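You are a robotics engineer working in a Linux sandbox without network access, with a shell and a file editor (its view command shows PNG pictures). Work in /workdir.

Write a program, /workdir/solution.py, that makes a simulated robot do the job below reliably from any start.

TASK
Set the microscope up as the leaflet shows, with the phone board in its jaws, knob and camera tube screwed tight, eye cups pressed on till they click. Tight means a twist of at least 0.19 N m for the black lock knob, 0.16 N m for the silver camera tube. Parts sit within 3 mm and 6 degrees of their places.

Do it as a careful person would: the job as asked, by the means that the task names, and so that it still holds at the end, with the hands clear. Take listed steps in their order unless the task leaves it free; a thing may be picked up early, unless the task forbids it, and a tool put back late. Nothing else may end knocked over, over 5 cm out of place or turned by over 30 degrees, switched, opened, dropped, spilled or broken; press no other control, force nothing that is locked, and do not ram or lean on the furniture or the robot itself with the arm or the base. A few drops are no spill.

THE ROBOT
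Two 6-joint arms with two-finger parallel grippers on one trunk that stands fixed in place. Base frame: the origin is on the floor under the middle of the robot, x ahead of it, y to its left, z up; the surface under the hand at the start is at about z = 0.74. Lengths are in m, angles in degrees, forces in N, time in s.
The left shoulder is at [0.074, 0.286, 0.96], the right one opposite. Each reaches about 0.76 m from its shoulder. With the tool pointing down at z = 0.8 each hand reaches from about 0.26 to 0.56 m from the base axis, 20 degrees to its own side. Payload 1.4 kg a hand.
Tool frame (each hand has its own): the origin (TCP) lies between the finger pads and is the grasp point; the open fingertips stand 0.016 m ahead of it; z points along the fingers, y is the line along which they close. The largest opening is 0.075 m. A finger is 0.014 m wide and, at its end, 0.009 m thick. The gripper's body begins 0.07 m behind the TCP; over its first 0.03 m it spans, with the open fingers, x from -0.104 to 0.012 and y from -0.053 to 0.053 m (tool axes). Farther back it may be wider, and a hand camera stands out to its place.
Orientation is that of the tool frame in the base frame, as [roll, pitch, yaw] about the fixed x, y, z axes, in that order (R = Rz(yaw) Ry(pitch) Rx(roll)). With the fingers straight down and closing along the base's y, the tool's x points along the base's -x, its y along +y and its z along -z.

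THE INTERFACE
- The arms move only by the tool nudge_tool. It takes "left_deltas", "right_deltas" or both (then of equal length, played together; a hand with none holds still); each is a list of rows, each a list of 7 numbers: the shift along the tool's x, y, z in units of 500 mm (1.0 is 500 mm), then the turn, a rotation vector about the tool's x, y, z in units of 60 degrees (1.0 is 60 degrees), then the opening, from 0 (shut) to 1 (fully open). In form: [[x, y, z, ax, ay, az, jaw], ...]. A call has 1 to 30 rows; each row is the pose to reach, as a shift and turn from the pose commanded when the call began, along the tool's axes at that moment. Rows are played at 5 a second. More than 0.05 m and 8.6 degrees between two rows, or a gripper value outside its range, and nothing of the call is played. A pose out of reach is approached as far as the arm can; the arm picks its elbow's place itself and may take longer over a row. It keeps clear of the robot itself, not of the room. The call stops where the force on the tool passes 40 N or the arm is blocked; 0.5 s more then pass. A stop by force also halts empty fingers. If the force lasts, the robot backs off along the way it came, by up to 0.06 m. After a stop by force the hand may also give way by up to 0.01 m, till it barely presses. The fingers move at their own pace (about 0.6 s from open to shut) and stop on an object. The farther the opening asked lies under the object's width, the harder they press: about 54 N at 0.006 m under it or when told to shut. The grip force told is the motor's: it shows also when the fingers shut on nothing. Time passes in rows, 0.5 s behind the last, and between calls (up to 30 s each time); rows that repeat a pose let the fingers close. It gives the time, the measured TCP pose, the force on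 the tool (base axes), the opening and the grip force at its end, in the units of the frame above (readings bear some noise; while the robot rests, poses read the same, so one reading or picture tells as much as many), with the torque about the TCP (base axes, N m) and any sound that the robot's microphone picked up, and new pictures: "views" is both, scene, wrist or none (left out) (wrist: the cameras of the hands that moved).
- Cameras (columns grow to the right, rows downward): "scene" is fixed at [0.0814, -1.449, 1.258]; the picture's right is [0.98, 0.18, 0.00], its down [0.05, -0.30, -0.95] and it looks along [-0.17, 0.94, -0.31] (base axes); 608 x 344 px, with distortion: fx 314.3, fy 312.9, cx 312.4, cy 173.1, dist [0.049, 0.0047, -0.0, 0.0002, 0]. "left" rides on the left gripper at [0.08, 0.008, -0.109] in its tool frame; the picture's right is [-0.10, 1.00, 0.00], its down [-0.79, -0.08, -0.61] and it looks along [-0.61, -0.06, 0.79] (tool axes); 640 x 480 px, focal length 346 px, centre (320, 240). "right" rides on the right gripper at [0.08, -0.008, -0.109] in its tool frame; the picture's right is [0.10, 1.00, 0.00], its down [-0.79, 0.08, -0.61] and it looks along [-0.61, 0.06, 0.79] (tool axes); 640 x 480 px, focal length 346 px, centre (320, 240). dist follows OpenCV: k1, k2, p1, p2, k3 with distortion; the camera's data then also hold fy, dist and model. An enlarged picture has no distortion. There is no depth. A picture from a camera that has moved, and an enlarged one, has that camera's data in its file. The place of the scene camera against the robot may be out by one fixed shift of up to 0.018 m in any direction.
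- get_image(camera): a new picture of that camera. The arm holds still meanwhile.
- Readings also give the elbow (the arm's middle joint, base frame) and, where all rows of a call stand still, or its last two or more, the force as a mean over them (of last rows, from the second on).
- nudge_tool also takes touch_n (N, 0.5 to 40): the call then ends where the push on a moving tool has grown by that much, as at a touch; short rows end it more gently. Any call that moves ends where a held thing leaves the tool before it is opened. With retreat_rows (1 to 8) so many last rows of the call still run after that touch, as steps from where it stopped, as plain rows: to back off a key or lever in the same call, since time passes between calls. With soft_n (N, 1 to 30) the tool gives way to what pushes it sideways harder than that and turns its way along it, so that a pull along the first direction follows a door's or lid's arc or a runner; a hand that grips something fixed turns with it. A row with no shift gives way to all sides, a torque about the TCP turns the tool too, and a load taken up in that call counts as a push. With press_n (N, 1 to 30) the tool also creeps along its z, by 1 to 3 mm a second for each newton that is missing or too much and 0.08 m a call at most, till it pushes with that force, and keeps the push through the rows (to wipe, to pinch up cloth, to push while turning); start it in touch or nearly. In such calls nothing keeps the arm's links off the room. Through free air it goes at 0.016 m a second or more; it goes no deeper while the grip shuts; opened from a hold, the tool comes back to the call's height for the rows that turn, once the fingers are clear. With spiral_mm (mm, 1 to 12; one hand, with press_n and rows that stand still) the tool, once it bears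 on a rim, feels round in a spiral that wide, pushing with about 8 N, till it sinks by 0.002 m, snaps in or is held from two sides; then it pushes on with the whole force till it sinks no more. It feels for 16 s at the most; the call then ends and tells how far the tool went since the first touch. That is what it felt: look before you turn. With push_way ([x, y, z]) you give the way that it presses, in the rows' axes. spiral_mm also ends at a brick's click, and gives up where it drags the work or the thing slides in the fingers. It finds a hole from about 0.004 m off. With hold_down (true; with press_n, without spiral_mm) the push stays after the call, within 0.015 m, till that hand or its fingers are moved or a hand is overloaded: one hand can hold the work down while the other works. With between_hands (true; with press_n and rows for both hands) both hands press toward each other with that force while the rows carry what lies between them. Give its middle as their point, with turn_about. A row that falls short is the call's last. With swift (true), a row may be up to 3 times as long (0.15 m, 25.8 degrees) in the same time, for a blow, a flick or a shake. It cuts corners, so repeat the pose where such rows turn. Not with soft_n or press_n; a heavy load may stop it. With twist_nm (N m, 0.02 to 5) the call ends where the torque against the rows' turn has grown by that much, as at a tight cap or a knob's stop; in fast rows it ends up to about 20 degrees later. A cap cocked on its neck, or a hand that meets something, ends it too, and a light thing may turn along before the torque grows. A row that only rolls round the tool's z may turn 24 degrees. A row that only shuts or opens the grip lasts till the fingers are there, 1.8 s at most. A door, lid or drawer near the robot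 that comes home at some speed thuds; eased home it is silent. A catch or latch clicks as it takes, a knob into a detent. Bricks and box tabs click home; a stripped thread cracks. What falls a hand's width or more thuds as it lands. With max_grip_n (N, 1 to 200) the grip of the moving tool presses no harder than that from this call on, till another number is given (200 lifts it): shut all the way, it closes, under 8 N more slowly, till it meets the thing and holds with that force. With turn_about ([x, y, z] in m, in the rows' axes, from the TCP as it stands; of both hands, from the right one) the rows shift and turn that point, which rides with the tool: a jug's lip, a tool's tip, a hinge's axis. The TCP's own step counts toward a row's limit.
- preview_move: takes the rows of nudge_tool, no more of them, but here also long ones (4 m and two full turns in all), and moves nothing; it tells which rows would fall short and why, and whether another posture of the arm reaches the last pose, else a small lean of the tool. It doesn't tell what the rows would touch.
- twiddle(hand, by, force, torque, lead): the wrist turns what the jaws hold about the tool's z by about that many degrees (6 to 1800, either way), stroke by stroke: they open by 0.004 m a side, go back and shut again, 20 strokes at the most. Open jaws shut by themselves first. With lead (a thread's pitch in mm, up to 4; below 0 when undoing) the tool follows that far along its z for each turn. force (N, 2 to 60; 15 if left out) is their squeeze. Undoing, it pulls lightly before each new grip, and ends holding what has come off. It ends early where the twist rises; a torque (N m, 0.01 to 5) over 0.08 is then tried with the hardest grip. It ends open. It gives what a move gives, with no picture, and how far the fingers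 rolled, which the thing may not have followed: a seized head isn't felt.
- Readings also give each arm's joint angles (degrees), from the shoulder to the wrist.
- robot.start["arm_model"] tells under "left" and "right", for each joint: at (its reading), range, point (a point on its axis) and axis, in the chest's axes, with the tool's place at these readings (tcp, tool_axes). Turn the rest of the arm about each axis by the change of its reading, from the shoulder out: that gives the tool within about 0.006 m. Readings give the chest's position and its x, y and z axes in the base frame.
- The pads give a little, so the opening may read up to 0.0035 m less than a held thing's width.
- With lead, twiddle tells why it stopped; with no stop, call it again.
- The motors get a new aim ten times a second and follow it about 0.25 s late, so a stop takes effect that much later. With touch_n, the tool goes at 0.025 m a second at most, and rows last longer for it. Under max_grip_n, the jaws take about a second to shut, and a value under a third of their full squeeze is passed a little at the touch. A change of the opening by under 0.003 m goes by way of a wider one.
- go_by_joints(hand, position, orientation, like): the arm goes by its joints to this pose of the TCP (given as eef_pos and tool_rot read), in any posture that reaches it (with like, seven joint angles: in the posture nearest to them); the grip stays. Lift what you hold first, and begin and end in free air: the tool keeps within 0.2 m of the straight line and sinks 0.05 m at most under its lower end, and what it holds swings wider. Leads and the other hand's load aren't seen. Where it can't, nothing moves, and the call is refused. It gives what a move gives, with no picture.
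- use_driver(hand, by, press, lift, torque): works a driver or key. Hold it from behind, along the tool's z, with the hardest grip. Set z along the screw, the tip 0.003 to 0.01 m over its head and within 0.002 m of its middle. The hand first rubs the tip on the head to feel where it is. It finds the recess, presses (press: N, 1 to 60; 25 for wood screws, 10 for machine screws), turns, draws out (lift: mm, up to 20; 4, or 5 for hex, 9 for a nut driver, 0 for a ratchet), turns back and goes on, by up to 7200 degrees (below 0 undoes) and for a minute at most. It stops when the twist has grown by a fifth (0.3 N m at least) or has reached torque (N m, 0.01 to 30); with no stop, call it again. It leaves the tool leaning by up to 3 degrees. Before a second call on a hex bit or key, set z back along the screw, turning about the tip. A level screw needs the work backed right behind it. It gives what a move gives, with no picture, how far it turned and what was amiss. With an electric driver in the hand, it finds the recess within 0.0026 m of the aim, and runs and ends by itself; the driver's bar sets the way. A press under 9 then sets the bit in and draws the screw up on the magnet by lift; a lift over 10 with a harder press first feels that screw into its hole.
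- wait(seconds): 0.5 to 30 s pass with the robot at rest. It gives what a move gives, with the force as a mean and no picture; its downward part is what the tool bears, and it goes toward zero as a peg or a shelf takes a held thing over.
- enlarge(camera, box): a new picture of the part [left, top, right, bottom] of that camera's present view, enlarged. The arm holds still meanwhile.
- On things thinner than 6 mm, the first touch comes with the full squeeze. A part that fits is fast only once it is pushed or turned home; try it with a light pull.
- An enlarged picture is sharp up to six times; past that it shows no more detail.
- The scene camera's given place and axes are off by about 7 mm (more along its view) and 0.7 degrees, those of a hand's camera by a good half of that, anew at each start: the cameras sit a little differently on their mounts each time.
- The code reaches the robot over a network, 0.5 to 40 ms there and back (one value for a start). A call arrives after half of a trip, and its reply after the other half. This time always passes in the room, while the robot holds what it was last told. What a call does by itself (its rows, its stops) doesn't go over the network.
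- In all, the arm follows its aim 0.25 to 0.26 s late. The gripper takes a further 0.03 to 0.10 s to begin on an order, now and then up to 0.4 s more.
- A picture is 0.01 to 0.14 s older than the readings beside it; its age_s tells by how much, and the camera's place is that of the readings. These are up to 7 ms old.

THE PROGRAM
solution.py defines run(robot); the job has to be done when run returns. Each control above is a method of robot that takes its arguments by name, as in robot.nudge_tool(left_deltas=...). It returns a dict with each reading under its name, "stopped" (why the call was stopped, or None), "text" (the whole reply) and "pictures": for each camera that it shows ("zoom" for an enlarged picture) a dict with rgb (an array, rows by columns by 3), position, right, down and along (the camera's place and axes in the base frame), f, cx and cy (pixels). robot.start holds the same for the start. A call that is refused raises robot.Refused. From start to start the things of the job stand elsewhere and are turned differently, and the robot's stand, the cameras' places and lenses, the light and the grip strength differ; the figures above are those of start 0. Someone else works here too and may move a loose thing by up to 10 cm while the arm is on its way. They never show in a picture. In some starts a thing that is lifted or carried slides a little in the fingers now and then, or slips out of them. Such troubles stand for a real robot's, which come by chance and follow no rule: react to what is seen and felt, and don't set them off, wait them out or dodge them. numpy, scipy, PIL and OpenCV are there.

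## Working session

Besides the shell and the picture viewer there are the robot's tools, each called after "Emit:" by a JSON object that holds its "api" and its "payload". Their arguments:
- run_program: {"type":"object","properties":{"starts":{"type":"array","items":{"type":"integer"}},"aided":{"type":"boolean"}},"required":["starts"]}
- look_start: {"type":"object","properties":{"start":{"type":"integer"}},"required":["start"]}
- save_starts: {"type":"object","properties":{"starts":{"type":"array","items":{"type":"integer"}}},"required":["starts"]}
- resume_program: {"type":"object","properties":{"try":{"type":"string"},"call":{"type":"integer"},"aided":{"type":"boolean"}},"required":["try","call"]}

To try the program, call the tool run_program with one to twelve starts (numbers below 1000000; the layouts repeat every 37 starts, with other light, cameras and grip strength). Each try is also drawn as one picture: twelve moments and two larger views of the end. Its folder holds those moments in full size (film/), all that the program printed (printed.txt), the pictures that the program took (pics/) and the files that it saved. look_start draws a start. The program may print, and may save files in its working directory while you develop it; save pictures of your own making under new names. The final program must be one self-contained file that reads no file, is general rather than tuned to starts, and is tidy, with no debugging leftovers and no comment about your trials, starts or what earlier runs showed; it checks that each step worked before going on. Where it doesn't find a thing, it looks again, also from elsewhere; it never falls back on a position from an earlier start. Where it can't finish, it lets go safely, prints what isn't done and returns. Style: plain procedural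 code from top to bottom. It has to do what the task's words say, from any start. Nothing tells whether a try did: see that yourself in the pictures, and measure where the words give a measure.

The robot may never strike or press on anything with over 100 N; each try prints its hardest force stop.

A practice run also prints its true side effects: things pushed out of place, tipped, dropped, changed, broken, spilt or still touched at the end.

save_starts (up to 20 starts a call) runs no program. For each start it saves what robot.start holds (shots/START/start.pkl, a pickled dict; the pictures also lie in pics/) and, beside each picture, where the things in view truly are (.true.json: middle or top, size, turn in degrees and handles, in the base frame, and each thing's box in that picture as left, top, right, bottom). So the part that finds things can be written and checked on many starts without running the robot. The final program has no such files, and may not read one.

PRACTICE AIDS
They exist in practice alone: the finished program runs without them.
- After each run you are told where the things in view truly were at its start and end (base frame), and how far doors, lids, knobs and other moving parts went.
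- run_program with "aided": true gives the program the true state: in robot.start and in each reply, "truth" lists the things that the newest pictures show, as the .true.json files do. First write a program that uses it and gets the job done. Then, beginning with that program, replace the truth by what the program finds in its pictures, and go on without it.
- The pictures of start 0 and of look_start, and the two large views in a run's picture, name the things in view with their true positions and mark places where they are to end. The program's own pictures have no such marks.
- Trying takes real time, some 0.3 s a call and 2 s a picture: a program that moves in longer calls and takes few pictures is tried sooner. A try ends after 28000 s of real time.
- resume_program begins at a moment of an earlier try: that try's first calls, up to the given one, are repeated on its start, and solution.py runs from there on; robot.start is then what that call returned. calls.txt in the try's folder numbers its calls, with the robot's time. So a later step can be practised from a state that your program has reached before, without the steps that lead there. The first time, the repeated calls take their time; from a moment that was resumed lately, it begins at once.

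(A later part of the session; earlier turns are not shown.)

```bash
cd /workdir; cat src/20_mesh.py; cat dev/harness.py dev/sim.py dev/why.py dev/ev.py dev/stub.sh dev/build.py tmp/t10.py
```

```text
# ----------------------------------------------------------------------------------------------
# Shapes: every thing is a few lofts of quadrilaterals, given in millimetres
# ----------------------------------------------------------------------------------------------

COLOURS = {
    "table": (200, 200, 196), "white": (195, 195, 188), "silver": (155, 155, 153), "steel": (110, 110, 107),
    "black": (30, 30, 31), "rubber": (52, 54, 55), "foam": (72, 73, 76), "hand": (42, 42, 42),
    "hole": (85, 85, 82), "blue": (45, 68, 113), "yellow": (168, 130, 14), "red": (135, 42, 38),
    "brown": (131, 66, 37), "green": (38, 76, 46), "beige": (138, 135, 105), "print": (60, 68, 98),
    "card": (140, 112, 75), "slate": (62, 68, 73),
}
PAINT = {name: index for index, name in enumerate(COLOURS)}
PALETTE = np.array(list(COLOURS.values()), float)


def loft(rings, paints, at=None, solid=None):
    """A skin through rings of points. The rings run anticlockwise and follow the outline upward outside."""
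    rings = np.array(rings, float) * MM
    at = np.eye(4) if at is None else at
    paints = [paints] * (len(rings) - 1) if isinstance(paints, str) else paints
    return {"rings": apply(at, rings), "paints": [PAINT[p] for p in paints], "solid": solid and (at, *solid)}


def lathe(outline, paints, at=None, sides=28):
    """A round piece from its outline of (radius, height)."""
    a = np.arange(sides) * 2 * np.pi / sides
    rings = [np.c_[r * np.cos(a), r * np.sin(a), np.full(sides, z)] for r, z in outline]
    r, z = np.array(outline, float).T * MM
    return loft(rings, paints, at, ("round", np.array([r.max(), r.max()]), z.min(), z.max()))


def prism(outline, paints, at=None, corner=0.0, steps=4):
    """A square-cut piece from its outline of (half width, half depth, height), with rounded corners if asked."""
    widest = max(o[0] for o in outline)
    rings = []
    for hx, hy, z in outline:
        r = max(corner - (widest - hx), 0.0)
        ring = []
        for k, (sx, sy) in enumerate(((1, 1), (-1, 1), (-1, -1), (1, -1))):
            for a in np.radians(90 * k + np.linspace(0, 90, steps + 1 if corner else 1)):
                ring.append((sx * (hx - r) + r * np.cos(a), sy * (hy - r) + r * np.sin(a), z))
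        rings.append(ring)
    hx, hy, z = np.array(outline, float).T * MM
    return loft(rings, paints, at, ("square", np.array([hx.max(), hy.max()]), z.min(), z.max()))


def block(hx, hy, low, high, paint, at=None, bevel=0.0, corner=0.0, steps=4):
    side = [(hx, hy, low), (hx, hy, high)]
    if bevel:
        side = [(hx - bevel, hy - bevel, low), (hx, hy, low + bevel), (hx, hy, high - bevel),
                (hx - bevel, hy - bevel, high)]
    return prism([(0, 0, low)] + side + [(0, 0, high)], paint, at, corner, steps)


def drum(r, low, high, paint, at=None, bevel=0.0, sides=28):
    side = [(r - bevel, low), (r, low + bevel), (r, high - bevel), (r - bevel, high)] if bevel else [(r, low), (r, high)]
    return lathe([(0, low)] + side + [(0, high)], paint, at, sides)


def collar(hx, hy, wall, low, high, lead, deep, paint, at=None):
    """A square socket whose mouth widens by lead over the last deep millimetres."""
    ix, iy = hx - wall, hy - wall
    return prism([(ix, iy, low), (hx, hy, low), (hx, hy, high), (ix + lead, iy + lead, high),
                  (ix, iy, high - deep), (ix, iy, low)], paint, at)


def patch(hx, hy, z, paint, at=None, sides=0):
    """A flat mark, or the mouth of a hole, on a face."""
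    flat = lathe([(hx, z + 0.02), (0, z + 0.02)], paint, at, sides) if sides else \
        prism([(hx, hy, z + 0.02), (0, 0, z + 0.02)], paint, at)
    return dict(flat, solid=None)


def build(pieces):
    """Faces, edges, surface points and plain solids of a thing."""
    points, faces, paints, edges, sides = [], [], [], [], []
    for piece in pieces:
        count, n = piece["rings"].shape[:2]
        first_point, first_face = sum(map(len, points)), sum(map(len, faces))
        points.append(piece["rings"].reshape(-1, 3))
        here = first_point + np.arange(count * n).reshape(count, n)
        ahead = np.roll(here, -1, 1)
        band = first_face + np.arange((count - 1) * n).reshape(count - 1, n)
        faces.append(np.stack([here[:-1], ahead[:-1], ahead[1:], here[1:]], -1).reshape(-1, 4))
        paints.append(np.repeat(piece["paints"], n))
        closed = np.allclose(piece["rings"][0], piece["rings"][-1])
        none = np.full((1, n), -1)
        below, above = np.vstack([band[-1:] if closed else none, band]), np.vstack([band, none])
        last = count - closed
        edges += [np.stack([here, ahead], -1)[:last].reshape(-1, 2), np.stack([here[:-1], here[1:]], -1).reshape(-1, 2)]
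        sides += [np.stack([below, above], -1)[:last].reshape(-1, 2), np.stack([np.roll(band, 1, 1), band], -1).reshape(-1, 2)]
    points, faces, paints, edges, sides = map(np.concatenate, (points, faces, paints, edges, sides))
    corners = points[faces]
    normals = np.cross(corners[:, 2] - corners[:, 0], corners[:, 3] - corners[:, 1])
    areas, normals = norm(normals) / 2, unit(normals)
    rim = sides.min(1) < 0
    sides[rim] = sides[rim].max(1)[:, None]
    bend = (normals[sides[:, 0]] * normals[sides[:, 1]]).sum(1)
    sharp = rim | (bend < np.cos(np.radians(25))) | (paints[sides[:, 0]] != paints[sides[:, 1]])
    keep = (norm(points[edges[:, 0]] - points[edges[:, 1]]) > 1e-6) & (sharp | (bend < 0.9999))
    low, high = points.min(0), points.max(0)
    triangles = np.concatenate([corners[:, [0, 1, 2]], corners[:, [0, 2, 3]]])
    centre = np.average(triangles.sum(1) / 4, 0, np.linalg.det(triangles))
    rng = np.random.default_rng(0)
    picked = rng.choice(len(faces), 400, p=areas / areas.sum())
    s, t = rng.random((2, 400, 1))
    c = corners[picked]
    skin = (c[:, 0] * (1 - s) + c[:, 1] * s) * (1 - t) + (c[:, 3] * (1 - s) + c[:, 2] * s) * t
    return {"points": points, "faces": faces, "normals": normals, "paints": paints, "edges": edges[keep],
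            "sides": sides[keep], "sharp": sharp[keep], "middle": (low + high) / 2, "radius": norm(high - low) / 2,
            "corners": np.array(list(itertools.product(*zip(low, high)))), "centre": centre, "skin": skin, "skin_faces": picked, "solids": [p["solid"] for p in pieces if p["solid"]]}
"""dev harness: execs src, logs to log.txt, saves states. CONFIG comes from solution.py"""
import sys, traceback, copy
sys.path.insert(0,'/workdir/dev')
import lib
from lib import *
G=lib.__dict__
class Wrap:
    def __init__(s,r,n=0): s.r=r; s.n=n; s.start=r.start; s.Refused=r.Refused; s.last=None; s.truth={}; s.rec=[]
    def __getattr__(s,k):
        f=getattr(s.r,k)
        def g(**kw):
            s.n+=1
            try: r=f(**kw)
            except s.r.Refused as e: say('REFUSED',k,str(e)[:200]); raise
            s.last=r
            for t in r.get('truth') or []: s.truth[t['name'],len([1 for u in r['truth'][:r['truth'].index(t)] if u['name']==t['name']])]=t
            if r.get('stopped'): say('STOPPED',r['stopped'][:90])
            far=[l for l in r['text'].split('\n') if 'out of reach' in l]
            if far: say('SHORT',far[0][40:200])
            snd=[l for l in r['text'].split('\n') if 'sound' in l.lower() or 'heard' in l.lower()]
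            if snd: say('SOUND',snd)
            return r
        return g
R=None; T0=time.time()
def say(*a):
    with open('log.txt','a') as f: print(f"[{R.n if R else 0} {time.time()-T0:.0f}s]",*a,file=f)
def f1(v,k=1): return ' '.join(f'{x*k:.1f}' for x in np.ravel(v))
def f2(v,k=1): return ' '.join(f'{x*k:.2f}' for x in np.ravel(v))
def tw(t): return f1(t[:3],1e3)+' | '+f1(np.degrees(t[3:]))
def strip(w):
    w=dict(w); w['robot']=None; return w
def dump(w,name): pickle.dump((R.n if R else 0,strip(w)),open(name+'.pkl','wb'))
def load(path,robot=None):
    if os.path.basename(path)[0]=='v':
        import show
        v,w=show.load_view(path.split('/')[-2],os.path.basename(path)[1:-4]); n=v['n']
        study(w,v,[t for t in w['things'] if t['on'] and not t['fitted']])
    else: n,w=pickle.load(open(path,'rb'))
    w['robot']=robot; w.setdefault('clicked',False)
    for t in w['things']: t['shape']=shape_of(t['kind'])
    for h in HANDS:
        w[h]['adrift']=w[h]['adrift'] or np.abs(w[h]['read']-PARK).max()<5
        if np.ndim(w[h]['load'])==0: w[h].update(load=(w[h]['load'],0,0,0),droop=np.zeros(6))
    return n,w
def wrap(name,after=None,before=None):
    f=G[name]
    def g(*a,**k):
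        if before: before(*a,**k)
        r=f(*a,**k)
        if after: after(r,*a,**k)
        return r
    G[name]=g
def truth_err(w,t):
    T=[u for u in (R.last.get('truth') or []) if NAME.get(u['name'])==t['kind']]
    if not T: return ''
    d=min((middle_of(w,t)-u['centre'] for u in T),key=norm)
    return ' err '+f1(d,1e3)
def hooks():
    def b_study(w,v,first=(),others=True):
        if others and 'n' not in v:
            v['n']=R.n; ww=strip(w); ww['things']=None
            pickle.dump((dict(v,tones=None),copy.deepcopy([dict(t,shape=None,on=(t['on']['slot'] if isinstance(t['on'],dict) else t['on'])) for t in w['things']]),ww),open(f'v{R.n}.pkl','wb'))
    def a_study(fits,w,v,first=(),others=True):
        if not others and not len(first)==1 or 'n' not in v: return
        by={t['slot']:t for t in w['things']}
        say(' look',' ; '.join((by[s]['kind']+(' None' if f is None else f" {f['fit']:.2f}/{f['surprise']:.1f}"+(f" [{tw(f['moved'])}]{truth_err(w,by[s])}" if by[s] in first and (not by[s]['fitted'] and by[s]['kind']!='base') else truth_err(w,by[s]) if by[s]['kind']=='base' else ''))) for s,f in fits.items() if by[s] in first))
    wrap('study',a_study,b_study)
    def a_play(r,w,h,aims,**o):
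        R.rec.append((R.n,h,np.array(aims),w[h]['read'],w[h]['load'],r[h+'_force'],r[h+'_wrist_torque'],w[h]['width']))
        if np.abs(w[h]['read']-aims[-1]).max()>6 and not r['stopped']: say('FAR',f1(aims[-1]-w[h]['read']),r['stopped'])
    wrap('play',a_play)
    wrap('match',lambda r,v,sc,i,*a:i==0 and 'n' not in v and len(sc)>20 and 'paints' not in v and say(' grip',r and (f2(r['fit']),'slid',f1(r['slid']))))
    wrap('height_over',lambda r,*a:say(' h',f1(r,1e3)))
    wrap('line_up',lambda r,w,h,*a:say(' line_up miss',f2(r[1],1e3)))
    def a_follow(r,w,h,tools,*a,**k):
        if len(tools)>5 and angle_of(inverse(tools[0])@tools[4])>25 and not r['stopped']: return
        say(' follow',f1(norm(tools[-1][:3,3]-tools[0][:3,3]),1e3),'off(world)',f1(tool_of(w,h)[:3,3]-tools[-1][:3,3],1e3),'ang',f1(angle_of(inverse(tools[-1])@tool_of(w,h))),'F',f1(r[h+'_force']))
    wrap('follow',a_follow)
    wrap('trim',lambda r,w,h,t:say(' trim',f1(tool_of(w,h)[:3,3]-t[:3,3],1e3)))
    wrap('next_move',lambda r,w,t,g,*a:say('MOVE',t['kind'],r and (r['hand'],round(r['price'],2),'goal' if any(r['station'] is x for x in g) else f1(r['station']['at'][:2,3],1e3)+' rest %d'%angle_between(r['station']['at'][:3,2],UP),'tilt',round(float(angle_between(r['tool'][:3,2],-UP))),f1(reading_for(w,r['hand'],r['tool'])))))
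    wrap('set_jaws',lambda r,w,h,*a,**k:sys._getframe(2).f_code.co_name!='screw_home' and say(' jaws',f1(w[h]['width'],1e3),f1(r[h+'_gripper_force'])))
    wrap('settle',lambda r,w,t,*a:say('FOUND',t['kind'],f1(middle_of(w,t),1e3),'tilt',round(float(angle_between(t['at'][:3,2],UP)))))
    wrap('twist_on',lambda r,*a:say(' twist',f2(r)))
    wrap('best_stroke',lambda r,w,*a:say('STROKE',r[0],len(r[1]),'tilt',round(float(angle_between(r[1][0][:3,2],-UP)))))
    wrap('put_aside',None,lambda w,t,a:say('PUT ASIDE',t['kind']))
    wrap('find_again',None,lambda w,t:say('FIND AGAIN',t['kind']))
    def b_search(w,views,kinds,*a,**k):
        if kinds is PARTS or len(kinds)==1 and kinds[0] in PARTS: pickle.dump(([{k:v[k] for k in('rgb','camera','f','centre','size','hand','width','q')} for v in views],strip(w)),open(f'search{R.n}.pkl','wb'))
    wrap('search',None,b_search)
    G['print']=lambda *a:(say('PRINT',*a),print(*a))
def main(robot,state=None,first=0,last=99,extra=None,skip=()):
    global R
    R=Wrap(robot); hooks()
    try:
        if state: R.n,w=load(state,R)
        else:
            w=new_world(R); G['survey'](w); dump(w,'s0'); say('STATE s0 missing',[t['kind'] for t in w['things'] if t['lost']])
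        for i,step in list(enumerate(STEPS))[first:last]:
            if i in skip: continue
            G['do_step'](w,*step); dump(w,f's{i+1}'); say(f'STATE s{i+1} after',step[0])
        if extra: extra(w)
    except Exception:
        say(traceback.format_exc()); print(traceback.format_exc()[-120:])
    pickle.dump(R.rec,open('rec.pkl','wb')); pickle.dump(R.truth,open('truth.pkl','wb'))
"""sim.py STATE.. : kinematic dry run of all steps (no pictures, no physics)"""
import sys; sys.path.insert(0,'/workdir/dev')
from harness import *
import harness
def install(seed=0,verbose=False):
    rng=np.random.default_rng(seed); S={'rows':0,'calls':0,'log':[],'want':None,'strokes':0,'picks':0}
    G['SOFTNESS']=np.zeros(6); G['lag_of']=lambda w,h,q:np.zeros(6); G['learn_lag']=lambda *a:None; G['learn_droop']=lambda *a:None
    def note(*a):
        S['log'].append(' '.join(map(str,a)))
        if verbose: print(*a,flush=True)
    def play(w,h,aims,**o):
        aims=np.vstack([*aims]); S['rows']+=len(aims); S['calls']+=1
        if (aims<JOINT_LOW-[50,0,20,0,15,0]).any() or (aims>JOINT_HIGH+[50,0,0,0,15,0]).any(): note('LIMIT',sys._getframe(2).f_code.co_name,f1(aims[slack_of(aims).argmin()]))
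        w[h]['aim']=w[h]['read']=aims[-1]
        w[h]['width']=max(w[h]['jaw']*OPENING,S['want'] if w[h]['jaw']==0 else 0)
        return {'stopped':None}
    def jump(w,h,q): w[h].update(aim=q,read=q,adrift=False)
    G['play']=play; G['jump']=jump; G['press']=lambda w,*a:w.update(clicked=True)
    G['take_view']=lambda w,h:None
    def jiggle(w,t,a,b): 
        m=pose(None,middle_of(w,t)); t['at']=m@shift(*rng.normal(0,a*MM,2))@turn('z',rng.normal(0,b))@inverse(m)@t['at']
    def look_at(w,h,*things):
        for t in things:
            if not t['on']: jiggle(w,t,.7,1)
        return [True]*len(things)
    G['look_at']=look_at
    def check_grip(w,t,*o,fresh=False):
        if fresh: t['at']=mm(rng.normal(0,.8),0,rng.normal(0,.8))@turn('y',rng.normal(0,1))@t['at']
        return True
    G['check_grip']=check_grip
    def rr(w,t,h,tool,width): S['want']=width
    wrap('reach_round',None,rr)
    def a_set(r,w,t,*a):
        t['at']=shift(z=floor_at(w,t['at'][None,:3,3])[0]-apply(t['at'],t['shape']['points'])[:,2].min())@t['at']
    wrap('set_down',a_set)
    def twist_on(w,h,r,seat): S['strokes']+=1; return float(S['strokes']%3==0 or sys._getframe(1).f_code.co_name=='tighten')
    G['twist_on']=twist_on
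    def fa(w,t): note('FIND',t['kind']); t['lost']=False
    G['find_again']=fa
    def a_move(r,w,t,g,*a):
        if verbose: sys.stdout.write(' '.join(map(str,(' MOVE',t['kind'],r and (r['hand'],round(float(r['price']),1),'goal' if any(r['station'] is x for x in g) else f1(r['station']['at'][:2,3],1e3),'tilt',round(float(angle_between(r['tool'][:3,2],-UP))),'rest',round(float(angle_between(r['station']['at'][:3,2],UP)))),f'{time.time()-S["t"]:.1f}s\n'))).replace("'",''))
    wrap('next_move',a_move,lambda *a:S.update(t=time.time()))
    wrap('pick_up',lambda *a:S.update(picks=S['picks']+1))
    wrap('put_aside',None,lambda w,t,*a:note('ASIDE',t['kind']))
    wrap('best_stroke',lambda r,w,t,*a:note('stroke',len(r[1]),'t%d'%angle_between(r[1][0][:3,2],-UP)))
    import builtins
    G['print']=lambda *a:note(str(a[0])[14:60])
    return S
def dry(w,S,steps=range(99),keep=None):
    out=[]
    for i,step in enumerate(STEPS):
        n=S['picks']; S['log'].clear(); t0=time.time()
        if keep: dump(w,f'/workdir/tmp/{keep}_{i}')
        if i in steps:
            try: G['do_step'](w,*step)
            except Trouble as e: S['log'].append('FAILED')
        for t in [t for t in w['things'] if t['kind']==step[0] and not t['fitted']]:
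            host,seat=free_seats(w,*step[:3])[0]
            if step[0] in THREADS: seat=seat@mm(z=-THREADS[step[0]][1])
            put_thing(w,t,seat,spread_of(.1,.1,.1,.1),host); t['fitted']=True
            for h in HANDS: w[h].update(read=PARK,aim=PARK,load=NO_LOAD,jaw=1.,width=OPENING)
        extra=S['picks']-n-1-(step[0] in PAIRS); dt=time.time()-t0
        if i in steps and (extra or S['log'] or dt>8): out.append(f"{step[0]}{'+%d'%extra if extra>0 else ''}{' %.0fs'%dt if dt>8 else ''}{' '+str(list(dict.fromkeys(S['log']))) if S['log'] else ''}".replace("'",''))
    return out
if __name__=='__main__':
    a=sys.argv[1:]; v=a[0]=='-v'; a=a[v:]; steps=range(99)
    if a[0].startswith('-s'): steps=eval('['+a[0][2:]+']'); a=a[1:]
    S=install(int(os.environ.get('SEED',0)),v)
    for run in a:
        w=load(f'/workdir/runs/{run}/s0.pkl' if '.' not in run else run)[1]; t0=time.time(); S['rows']=S['calls']=0
        for h in HANDS: w[h]['aim']=w[h]['read']
        out=dry(w,S,steps,keep='dry'+run.split('start')[-1] if '.' not in run else None)
        print(run.split('start')[-1],f"{time.time()-t0:.0f}s rows {S['rows']} calls {S['calls']}:",'; '.join(out),flush=True)
"""why.py STATE STEP : why is there no move"""
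import sys; sys.path.insert(0,'/workdir/dev')
from harness import *
from collections import Counter
def blockers(w,thing,hand,stops,L):
    outs=np.array([stops[k]['way']*(stops[k]['travel']+.02) for k in L['stop']]); c=Counter()
    wide=np.where([stops[k]['host'] is not None for k in L['stop']],L['width']+.008,loose_width(L['width']))
    bad={}
    for name,P,least in (('at',L['tool'],.0015),('out',pose(None,outs)@L['tool'],.005),('back',L['tool']@shift(z=-BACK_OFF),.005)):
        q=reading_for(w,hand,P); bad['lim']=bad.get('lim',False)|(slack_of(q)<2); bad['trunk']=bad.get('trunk',False)|(3*trunk_room(hand,q,wide)<least)
        C,r=arm_balls(frames_at(w,hand,q),wide); bad['table']=bad.get('table',False)|((C[...,2]-TABLE-r).min(1)<least)
        for t in present(w):
            if t is not thing: bad[t['kind']]=bad.get(t['kind'],False)|((solid_distance(t['shape'],apply(inverse(place_of(w,t)),C))-r).min(1)<least)
    return Counter('+'.join(k for k in bad if bad[k][i]) or 'ok' for i in range(len(L))).most_common(40)
def why(w,step):
    kind=step[0]; goals=seat_stations(w,kind,free_seats(w,*step[:3]),step[3]*MM)
    for thing in [t for t in w['things'] if t['kind']==kind and not t['fitted']]:
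        print(kind,f1(middle_of(w,thing),1e3),'tilt',f1(angle_between(place_of(w,thing)[:3,2],UP)),'yaw',f1(heading(place_of(w,thing))),'base',f1(present(w,'base')[0]['at'][:2,3],1e3),f1(heading(present(w,'base')[0]['at'])))
        g,wd,gp=grasps_of(kind); stops=[station(place_of(w,thing),travel=thing['sunk'])]+goals
        L=np.concatenate(links_at(w,thing,stops,0,g,wd))
        for s in range(len(stops)):
            for h,hand in enumerate(HANDS):
                l=L[(L['stop']==s)&(L['hand']==h)]
                if len(l):
                    b=blockers(w,thing,hand,stops,l); b=sorted(b,key=lambda x:(x[0]!='ok',x[0].count('+'),-x[1]))[:6]
                    print('  stop',s,hand,len(l),' '.join(f'{k}:{v}' for k,v in b))
if __name__=='__main__':
    for a in sys.argv[1:]:
        s,i=a.split(':'); w=load(f'/workdir/tmp/dry{s}_{i}.pkl' if '/' not in s else s)[1]; why(w,STEPS[int(i)])
"""ev.py RUN.. : survey result against truth"""
import sys; sys.path.insert(0,'/workdir/dev')
from harness import *
import lay,glob
def truths(run):
    s=int(run.split('start')[1])%37
    T=list(lay.things(s)) if s<20 else []
    for t in pickle.load(open(f'/workdir/runs/{run}/truth.pkl','rb')).values():
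        if not any(u['name']==t['name'] and norm(np.array(u['centre'])-t['centre'])<.02 for u in T): T.append(t)
    return T
NAME2=dict(NAME,**{'label feeder':'box','microscope carton':'carton','board stand':'stand'})
def aligned(w,T):
    P=[(middle_of(w,t)[:2],np.array(u['centre'][:2])) for t in present(w) for u in T if NAME2.get(u['name'])==t['kind'] and t['kind'] not in BYSTANDERS and norm(middle_of(w,t)-u['centre'])<.04]
    a,b=(np.array(v)@[1,1j] for v in zip(*P)); r=((a-a.mean())*np.conj(b-b.mean())).sum(); r/=abs(r)
    out=[]
    for u in T:
        z=(complex(*u['centre'][:2])-b.mean())*r+a.mean()
        out.append(dict(u,kind=NAME2.get(u['name']),centre=np.array([z.real,z.imag,u['centre'][2]]),yaw=u['yaw']+np.degrees(np.angle(r))+180*(u['name']=='brown board jaw')))
    return out
def load_search(run):
    views,w=pickle.load(open(sorted(glob.glob(f'/workdir/runs/{run}/search*.pkl'),key=os.path.getmtime)[0],'rb'))
    for t in w['things']: t['shape']=shape_of(t['kind'])
    for v in views: v['tones']=cv2.GaussianBlur(tones_of(v['rgb'].astype(np.float32)),(0,0),.7)
    return views,w
def report(w,T):
    out=[]; T=aligned(w,T)
    for t in w['things']:
        if t['lost']: out.append('LOST '+t['kind']); continue
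        U=[u for u in T if NAME2.get(u['name'])==t['kind']]
        if not U: continue
        u=min(U,key=lambda u:norm(middle_of(w,t)-u['centre'])); d=middle_of(w,t)-u['centre']
        n=KINDS[t['kind']][1] if t['kind'] not in('carton','tray') else 2
        dy=(heading(t['at'])-u['yaw']+180/n)%(360/n)-180/n
        tilt=angle_between(t['at'][:3,2],UP)
        if norm(d)>(.008 if not u['tilt'] else .03) or abs(tilt-u['tilt'])>6 or (abs(dy)>6 and n<=2 and not u['tilt']): out.append(f"{t['kind']}{'?' if len(U)<1+(t['kind'] in PAIRS) and norm(d)>.04 else ''} d {f1(d,1e3)} dyaw {dy:.0f} tilt {tilt:.0f}/{u['tilt']} at {f1(middle_of(w,t)[:2],1e3)}")
    return '; '.join(out)
if __name__=='__main__':
    for run in sys.argv[1:]:
        run=run.rstrip('/').split('/')[-1]
        try: n,w=load(f'/workdir/runs/{run}/s0.pkl')
        except FileNotFoundError: print(run,'no state'); continue
        print(run,report(w,truths(run)))
#!/bin/bash
# stub.sh "args" : dev solution
printf "import sys; sys.path.insert(0,'/workdir/dev')\nimport harness\ndef run(robot): harness.main(robot,$1)\n" > /workdir/solution.py
"""build.py [out] : concatenates src into one file"""
import glob,sys
out=sys.argv[1] if len(sys.argv)>1 else '/workdir/solution.py'
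open(out,'w').write(''.join(open(f).read() for f in sorted(glob.glob('/workdir/src/[0-9]*.py'))))
import sys; sys.path.insert(0,'/workdir/dev')
from ev import *
for run in sys.argv[1:]:
    views,w=load_search(run); T=aligned(load(f'/workdir/runs/{run}/s0.pkl')[1],truths(run))
    log=[]; j=G['judge']
    def jj(w,views,kind,at,*a):
        r=j(w,views,kind,at,*a); m=apply(r[1],shape_of(kind)['middle'])
        log.append((kind,r[0],m,angle_between(r[1][:3,2],UP))); return r
    G['judge']=jj; t0=time.time()
    G['search'](w,views,PARTS,BENCH); G['judge']=j
    print(run,f'{time.time()-t0:.0f}s',report(w,truths(run)))
    s=''
    for kind in PARTS:
        U=[u for u in T if u['kind']==kind]; L=[l for l in log if l[0]==kind]
        if not L: continue
        tr=[max([l[1] for l in L if norm(l[2]-u['centre'])<.015]+[0]) for u in U]
        fa=max([l for l in L if all(norm(l[2]-u['centre'])>.015 for u in U)]+[(0,0,np.zeros(3))],key=lambda l:l[1])
        s+=f" {kind} {'/'.join(f'{x:.2f}'[1:] for x in tr)}|{f'{fa[1]:.2f}'[1:]}"+(f"@{fa[2][0]:.2f},{fa[2][1]:.2f}" if fa[1]>.3 else '')
    print('   ',s)
```

```bash
cd /workdir; cat tmp/o1.txt tmp/o2.txt; cat dev/lay.py
```

```text
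1 68s rows 2034 calls 172: jaw+1 14s; lamp [FIND lamp, no way was found to bring the lamp to its plac, FAILED]; column+1; arm [no way was found to bring the arm to its place, FAILED]; knob [LIMIT glide 17.1 63.1 13.9 93.3 108.5 67.4, stroke 18 t37, LIMIT reach_round 17.6 60.3 16.1 93.2 108.0 66.0]; tube [stroke 24 t7]; eyepiece 8s [no way was found to bring the eyepiece to its , FAILED]; cup [no way was found to bring the cup to its place, FAILED]
import pickle, json, numpy as np, cv2
def things(s):
    th={}
    for c in ['scene','left','right']:
        for t in json.load(open(f'/workdir/shots/{s}/pics/000_{c}.true.json'))['things']:
            th[(t['name'],tuple(t['centre']))]=t
    return list(th.values())
if __name__=='__main__':
    ims=[]
    ab={'microscope base':'BASE','white stage plate':'pl','spot lamp':'L','brown board jaw':'j','green phone board':'b','square column':'C','black spacer sleeve':'s','blue focus arm':'A','binocular body':'B','eyepiece':'e','red eyepiece camera':'r','black lock knob':'k','rubber eye cup':'c','silver camera tube':'t'}
    for s in range(20):
        im=np.full((215,380,3),255,np.uint8)
        P=lambda x,y:(int(190-y*300),int(230-x*300))
        for sy in (.3,-.3): cv2.circle(im,P(.06,sy),int(.5*300),(220,220,220),1)
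        for t in things(s):
            if t['tilt'] not in (0,90) or (t['tilt']==90 and t['name']!='spot lamp') or abs(t['foot_top_z'][0]-.74)>.001 and t['name']!='green phone board': print(s,t['name'],t['centre'],t['tilt'],t['foot_top_z'])
            sx,sy=t['size'][:2]
            if t['name']=='spot lamp': sx,sy=.03,.03
            a=np.radians(t['yaw']);R=np.array([[np.cos(a),-np.sin(a)],[np.sin(a),np.cos(a)]])
            c=np.array(t['centre'][:2])
            pts=np.array([P(*(c+R@[i*sx/2,j*sy/2])) for i,j in((1,1),(1,-1),(-1,-1),(-1,1))])
            cv2.polylines(im,[pts],True,(200,100,0),1)
            if t['name'] in('microscope base','blue focus arm','binocular body'): cv2.line(im,P(*c),P(*(c+R@[0,sy/2])),(0,0,255),1)
            cv2.putText(im,ab[t['name']],(P(*c)[0]-4,P(*c)[1]+4),0,.4,(0,0,0),1)
        cv2.putText(im,str(s),(2,15),0,.6,(0,0,255),1);cv2.rectangle(im,(0,0),(379,214),(0,0,0),1)
        ims.append(im)
    cv2.imwrite('tmp/a.png',np.vstack([np.hstack(ims[i:i+4]) for i in range(0,20,4)]))
```

```bash
cd /workdir; python dev/lay.py | head -40
```

```text
1 spot lamp [0.581, 0.09, 0.759] 52 [0.716, 0.802]
3 brown board jaw [0.552, 0.072, 0.75] 90 [0.74, 0.76]
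5 brown board jaw [0.561, 0.122, 0.75] 90 [0.74, 0.76]
5 eyepiece [0.42, 0.2, 0.771] 0 [0.745, 0.797]
7 brown board jaw [0.364, 0.261, 0.753] 180 [0.74, 0.767]
7 spot lamp [0.433, 0.277, 0.749] 68 [0.713, 0.784]
10 brown board jaw [0.465, 0.358, 0.75] 41 [0.733, 0.767]
10 brown board jaw [0.265, 0.026, 0.75] 90 [0.74, 0.76]
12 brown board jaw [0.409, 0.391, 0.759] 0 [0.746, 0.773]
12 red eyepiece camera [0.414, 0.229, 0.773] 0 [0.745, 0.801]
13 brown board jaw [0.309, 0.251, 0.755] 28 [0.732, 0.778]
13 spot lamp [0.209, -0.028, 0.749] 68 [0.713, 0.784]
14 brown board jaw [0.223, 0.089, 0.75] 90 [0.74, 0.76]
14 spot lamp [0.534, 0.229, 0.749] 68 [0.713, 0.784]
14 brown board jaw [0.228, -0.005, 0.75] 90 [0.74, 0.76]
14 square column [0.455, 0.07, 0.822] 0 [0.745, 0.898]
14 red eyepiece camera [0.37, 0.07, 0.773] 0 [0.745, 0.801]
16 brown board jaw [0.311, 0.199, 0.765] 0 [0.752, 0.779]
19 brown board jaw [0.498, 0.184, 0.758] 35 [0.733, 0.783]
```

View /workdir/tmp/a.png

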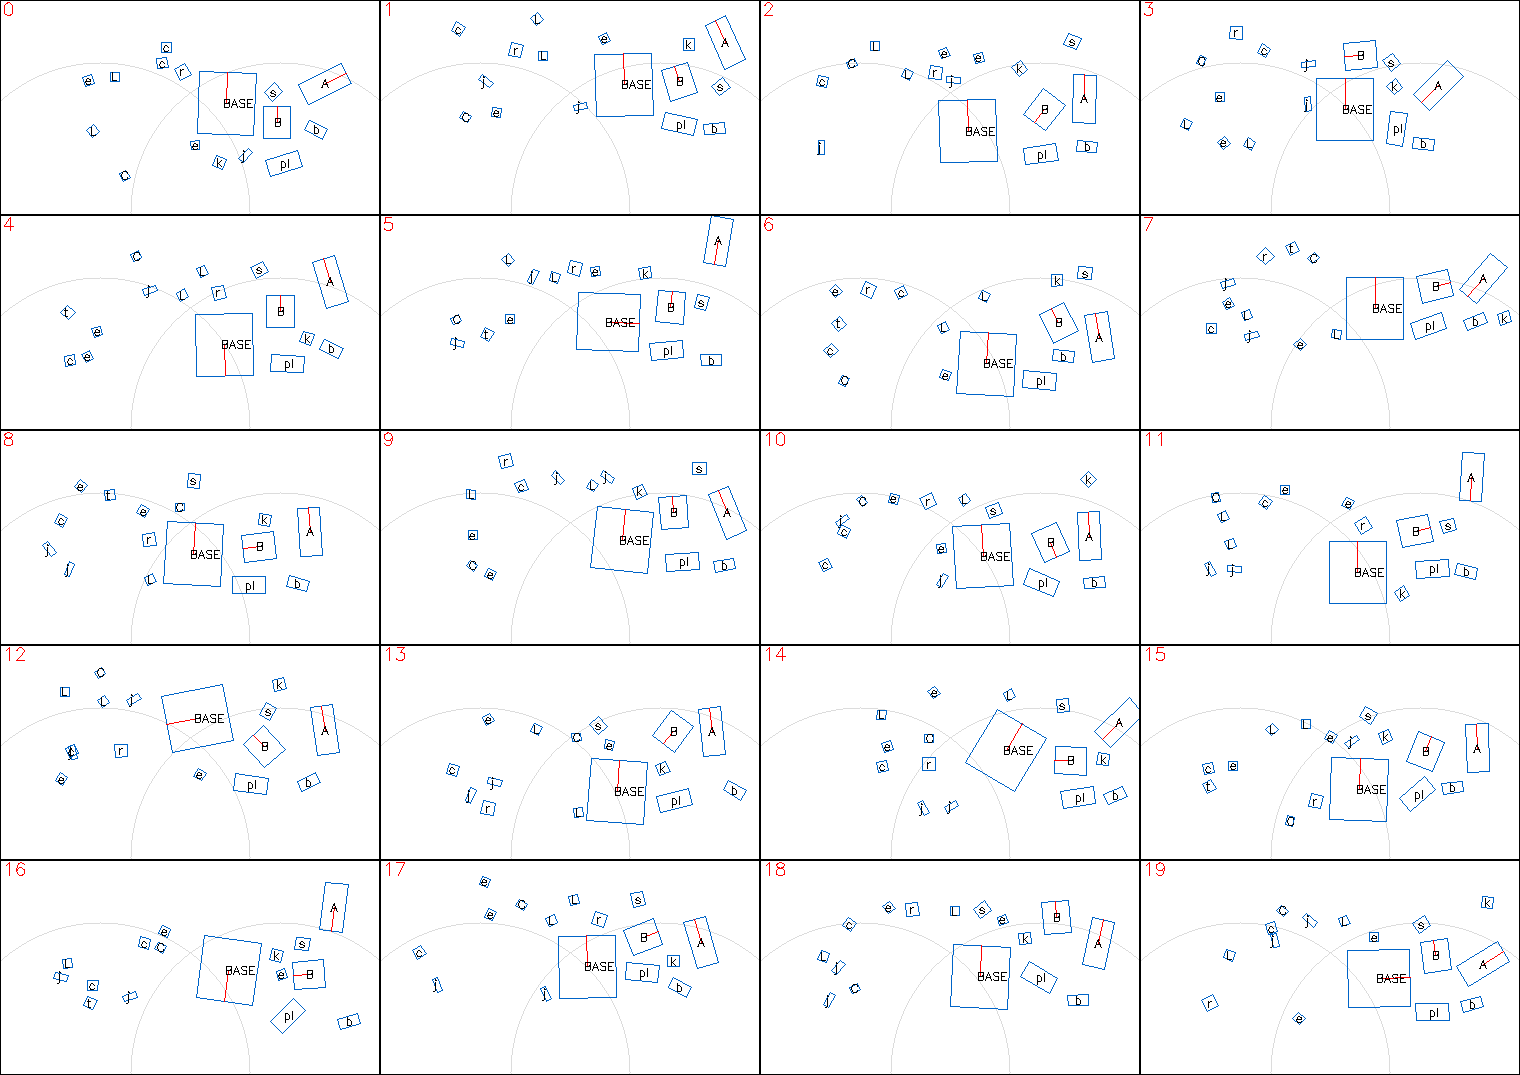

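```bash
cd /workdir; sleep 240; cat tmp/o1.txt tmp/o2.txt; python dev/why.py 1:6 1:11 1:12
```

```text
1 68s rows 2034 calls 172: jaw+1 14s; lamp [FIND lamp, no way was found to bring the lamp to its plac, FAILED]; column+1; arm [no way was found to bring the arm to its place, FAILED]; knob [LIMIT glide 17.1 63.1 13.9 93.3 108.5 67.4, stroke 18 t37, LIMIT reach_round 17.6 60.3 16.1 93.2 108.0 66.0]; tube [stroke 24 t7]; eyepiece 8s [no way was found to bring the eyepiece to its , FAILED]; cup [no way was found to bring the cup to its place, FAILED]
4 85s rows 2666 calls 211: jaw 14s [no way was found to bring the jaw to its place, FAILED]; lamp [no way was found to bring the lamp to its plac, FAILED]; knob [stroke 24 t0]; body+1; tube [LIMIT glide 52.1 60.0 12.9 93.5 70.1 -57.7, stroke 24 t7, LIMIT travel 50.6 58.1 14.1 93.8 70.3 -57.5]; cup+2 18s
5 76s rows 2514 calls 215: jaw 15s [no way was found to bring the jaw to its place, FAILED]; board [no way was found to bring the board to its pla, FAILED]; lamp+4 19s; arm [no way was found to bring the arm to its place, FAILED]; knob [stroke 24 t0]; tube+1 9s [stroke 24 t7]
6 87s rows 2229 calls 178: plate [FIND plate, no way was found to bring the plate to its pla, FAILED]; jaw 13s [no way was found to bring the jaw to its place, FAILED]; board+1 [ASIDE body]; lamp 12s [no way was found to bring the lamp to its plac, FAILED]; column [no way was found to bring the column to its pl, FAILED]; knob [stroke 24 t0]; tube [LIMIT glide 58.9 48.5 33.7 93.9 66.3 -78.3, stroke 24 t7, LIMIT travel 58.9 47.0 34.3 93.9 66.3 -78.3]; eyepiece+1 17s; cup+1 18s
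8 93s rows 1851 calls 152: jaw 17s [no way was found to bring the jaw to its place, FAILED]; lamp 15s [no way was found to bring the lamp to its plac, FAILED]; column [no way was found to bring the column to its pl, FAILED]; sleeve [no way was found to bring the sleeve to its pl, FAILED]; knob [LIMIT glide 49.0 48.9 41.1 91.7 101.7 -80.2, stroke 24 t7, LIMIT travel 47.7 47.9 42.1 90.9 101.6 -79.4, LIMIT reach_round 38.8 60.0 14.2 99.2 92.8 55.4, LIMIT glide 39.4 59.2 12.5 100.0 91.2 56.9, LIMIT glide 38.6 62.3 14.2 96.9 92.8 55.3]; body [LIMIT travel 37.7 59.5 15.5 97.7 92.7 54.8]; tube [LIMIT glide 45.0 37.9 51.6 95.7 71.9 -111.7, stroke 24 t7, LIMIT reach_round 45.0 37.1 51.6 95.7 71.9 -111.7]; eyepiece 9s; cup 14s
Traceback (most recent call last):
  File "/workdir/dev/sim.py", line 72, in <module>
    out=dry(w,S,steps,keep='dry'+run.split('start')[-1] if '.' not in run else None)
  File "/workdir/dev/sim.py", line 55, in dry
    try: G['do_step'](w,*step)
         ~~~~~~~~~~~~^^^^^^^^^
  File "/workdir/src/90_run.py", line 36, in do_step
    fit_one(world, parts, free_seats(world, kind, host_kind, poses), depth * MM)
    ~~~~~~~^^^^^^^^^^^^^^^^^^^^^^^^^^^^^^^^^^^^^^^^^^^^^^^^^^^^^^^^^^^^^^^^^^^^^
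  File "/workdir/src/85_work.py", line 440, in fit_one
    if move := next_move(world, thing, goals):
               ~~~~~~~~~^^^^^^^^^^^^^^^^^^^^^
  File "/workdir/dev/harness.py", line 49, in g
    r=f(*a,**k)
  File "/workdir/src/70_plan.py", line 320, in next_move
    link = links[next(n for n in order if (links["held"][n] if held else k[n] == 0))]
                 ~~~~^^^^^^^^^^^^^^^^^^^^^^^^^^^^^^^^^^^^^^^^^^^^^^^^^^^^^^^^^^^^^^^
StopIteration
arm 617.3 -540.4 764.7 tilt 0.2 yaw -67.6 base 482.9 -195.7 -90.5
  stop 0 right 3 table+knob:3
  stop 1 left 12 ok:9 lim:3
  stop 1 right 58 ok:3 lim:55
eyepiece 642.1 -133.9 766.0 tilt 0.6 yaw -21.2 base 482.9 -195.7 -90.5
  stop 0 right 156 arm:10 lamp+arm:2 sleeve+arm:1 lamp+sleeve+arm:5 table+lamp+arm:2 lamp+sleeve+arm+camera:8
  stop 1 left 270 ok:215 camera:19 lim:15 body:9 body+camera:6 lim+body+camera:4
  stop 1 right 1098 ok:914 lim:99 body:34 camera:22 lim+camera:18 lim+body:5
  stop 2 left 419 ok:370 lim:49
  stop 2 right 1109 ok:915 lim:73 camera:35 body:19 body+camera:26 lim+camera:17
eyepiece 403.1 233.2 766.0 tilt 0.2 yaw -14.3 base 482.9 -195.7 -90.5
  stop 0 left 1002 ok:780 tray:144 lim:36 table:20 lim+tray:19 lim+table:3
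  stop 0 right 98 ok:62 tray:20 table:8 lim:1 table+tray:7
  stop 1 left 270 ok:215 camera:19 lim:15 body:9 body+camera:6 lim+body+camera:4
  stop 1 right 1099 ok:914 lim:100 body:34 camera:22 lim+camera:18 lim+body:5
  stop 2 left 419 ok:370 lim:49
  stop 2 right 1109 ok:915 lim:73 camera:35 body:19 body+camera:26 lim+camera:17
cup 689.5 356.6 747.7 tilt 0.0 yaw -18.0 base 482.9 -195.7 -90.5
  stop 0 left 36 ok:24 table:7 box:3 lim:1 table+box:1
  stop 1 left 264 ok:198 eyepiece:44 lim:9 body+eyepiece:3 camera+eyepiece:2 body+camera+eyepiece:3
  stop 1 right 1079 ok:857 lim:105 eyepiece:92 lim+eyepiece:19 body+eyepiece:2 lim+camera:1
  stop 2 left 404 ok:370 lim:34
  stop 2 right 1109 ok:881 lim:107 eyepiece:76 camera+eyepiece:19 body+eyepiece:4 lim+eyepiece:1
cup 667.0 -128.9 747.5 tilt 0.0 yaw -16.1 base 482.9 -195.7 -90.5
  stop 0 right 42 lamp+arm+camera:1 base+lamp+arm+camera:2 lim+lamp+arm+camera:1 table+base+lamp+arm+camera:1 base+column+sleeve+arm+knob+camera:5 base+lamp+column+sleeve+arm+camera:2
  stop 1 left 264 ok:198 eyepiece:44 lim:9 body+eyepiece:3 camera+eyepiece:2 body+camera+eyepiece:3
  stop 1 right 1077 ok:857 lim:104 eyepiece:92 lim+eyepiece:18 body+eyepiece:2 lim+camera:1
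  stop 2 left 404 ok:370 lim:34
  stop 2 right 1109 ok:881 lim:107 eyepiece:76 camera+eyepiece:19 body+eyepiece:4 lim+eyepiece:1
```

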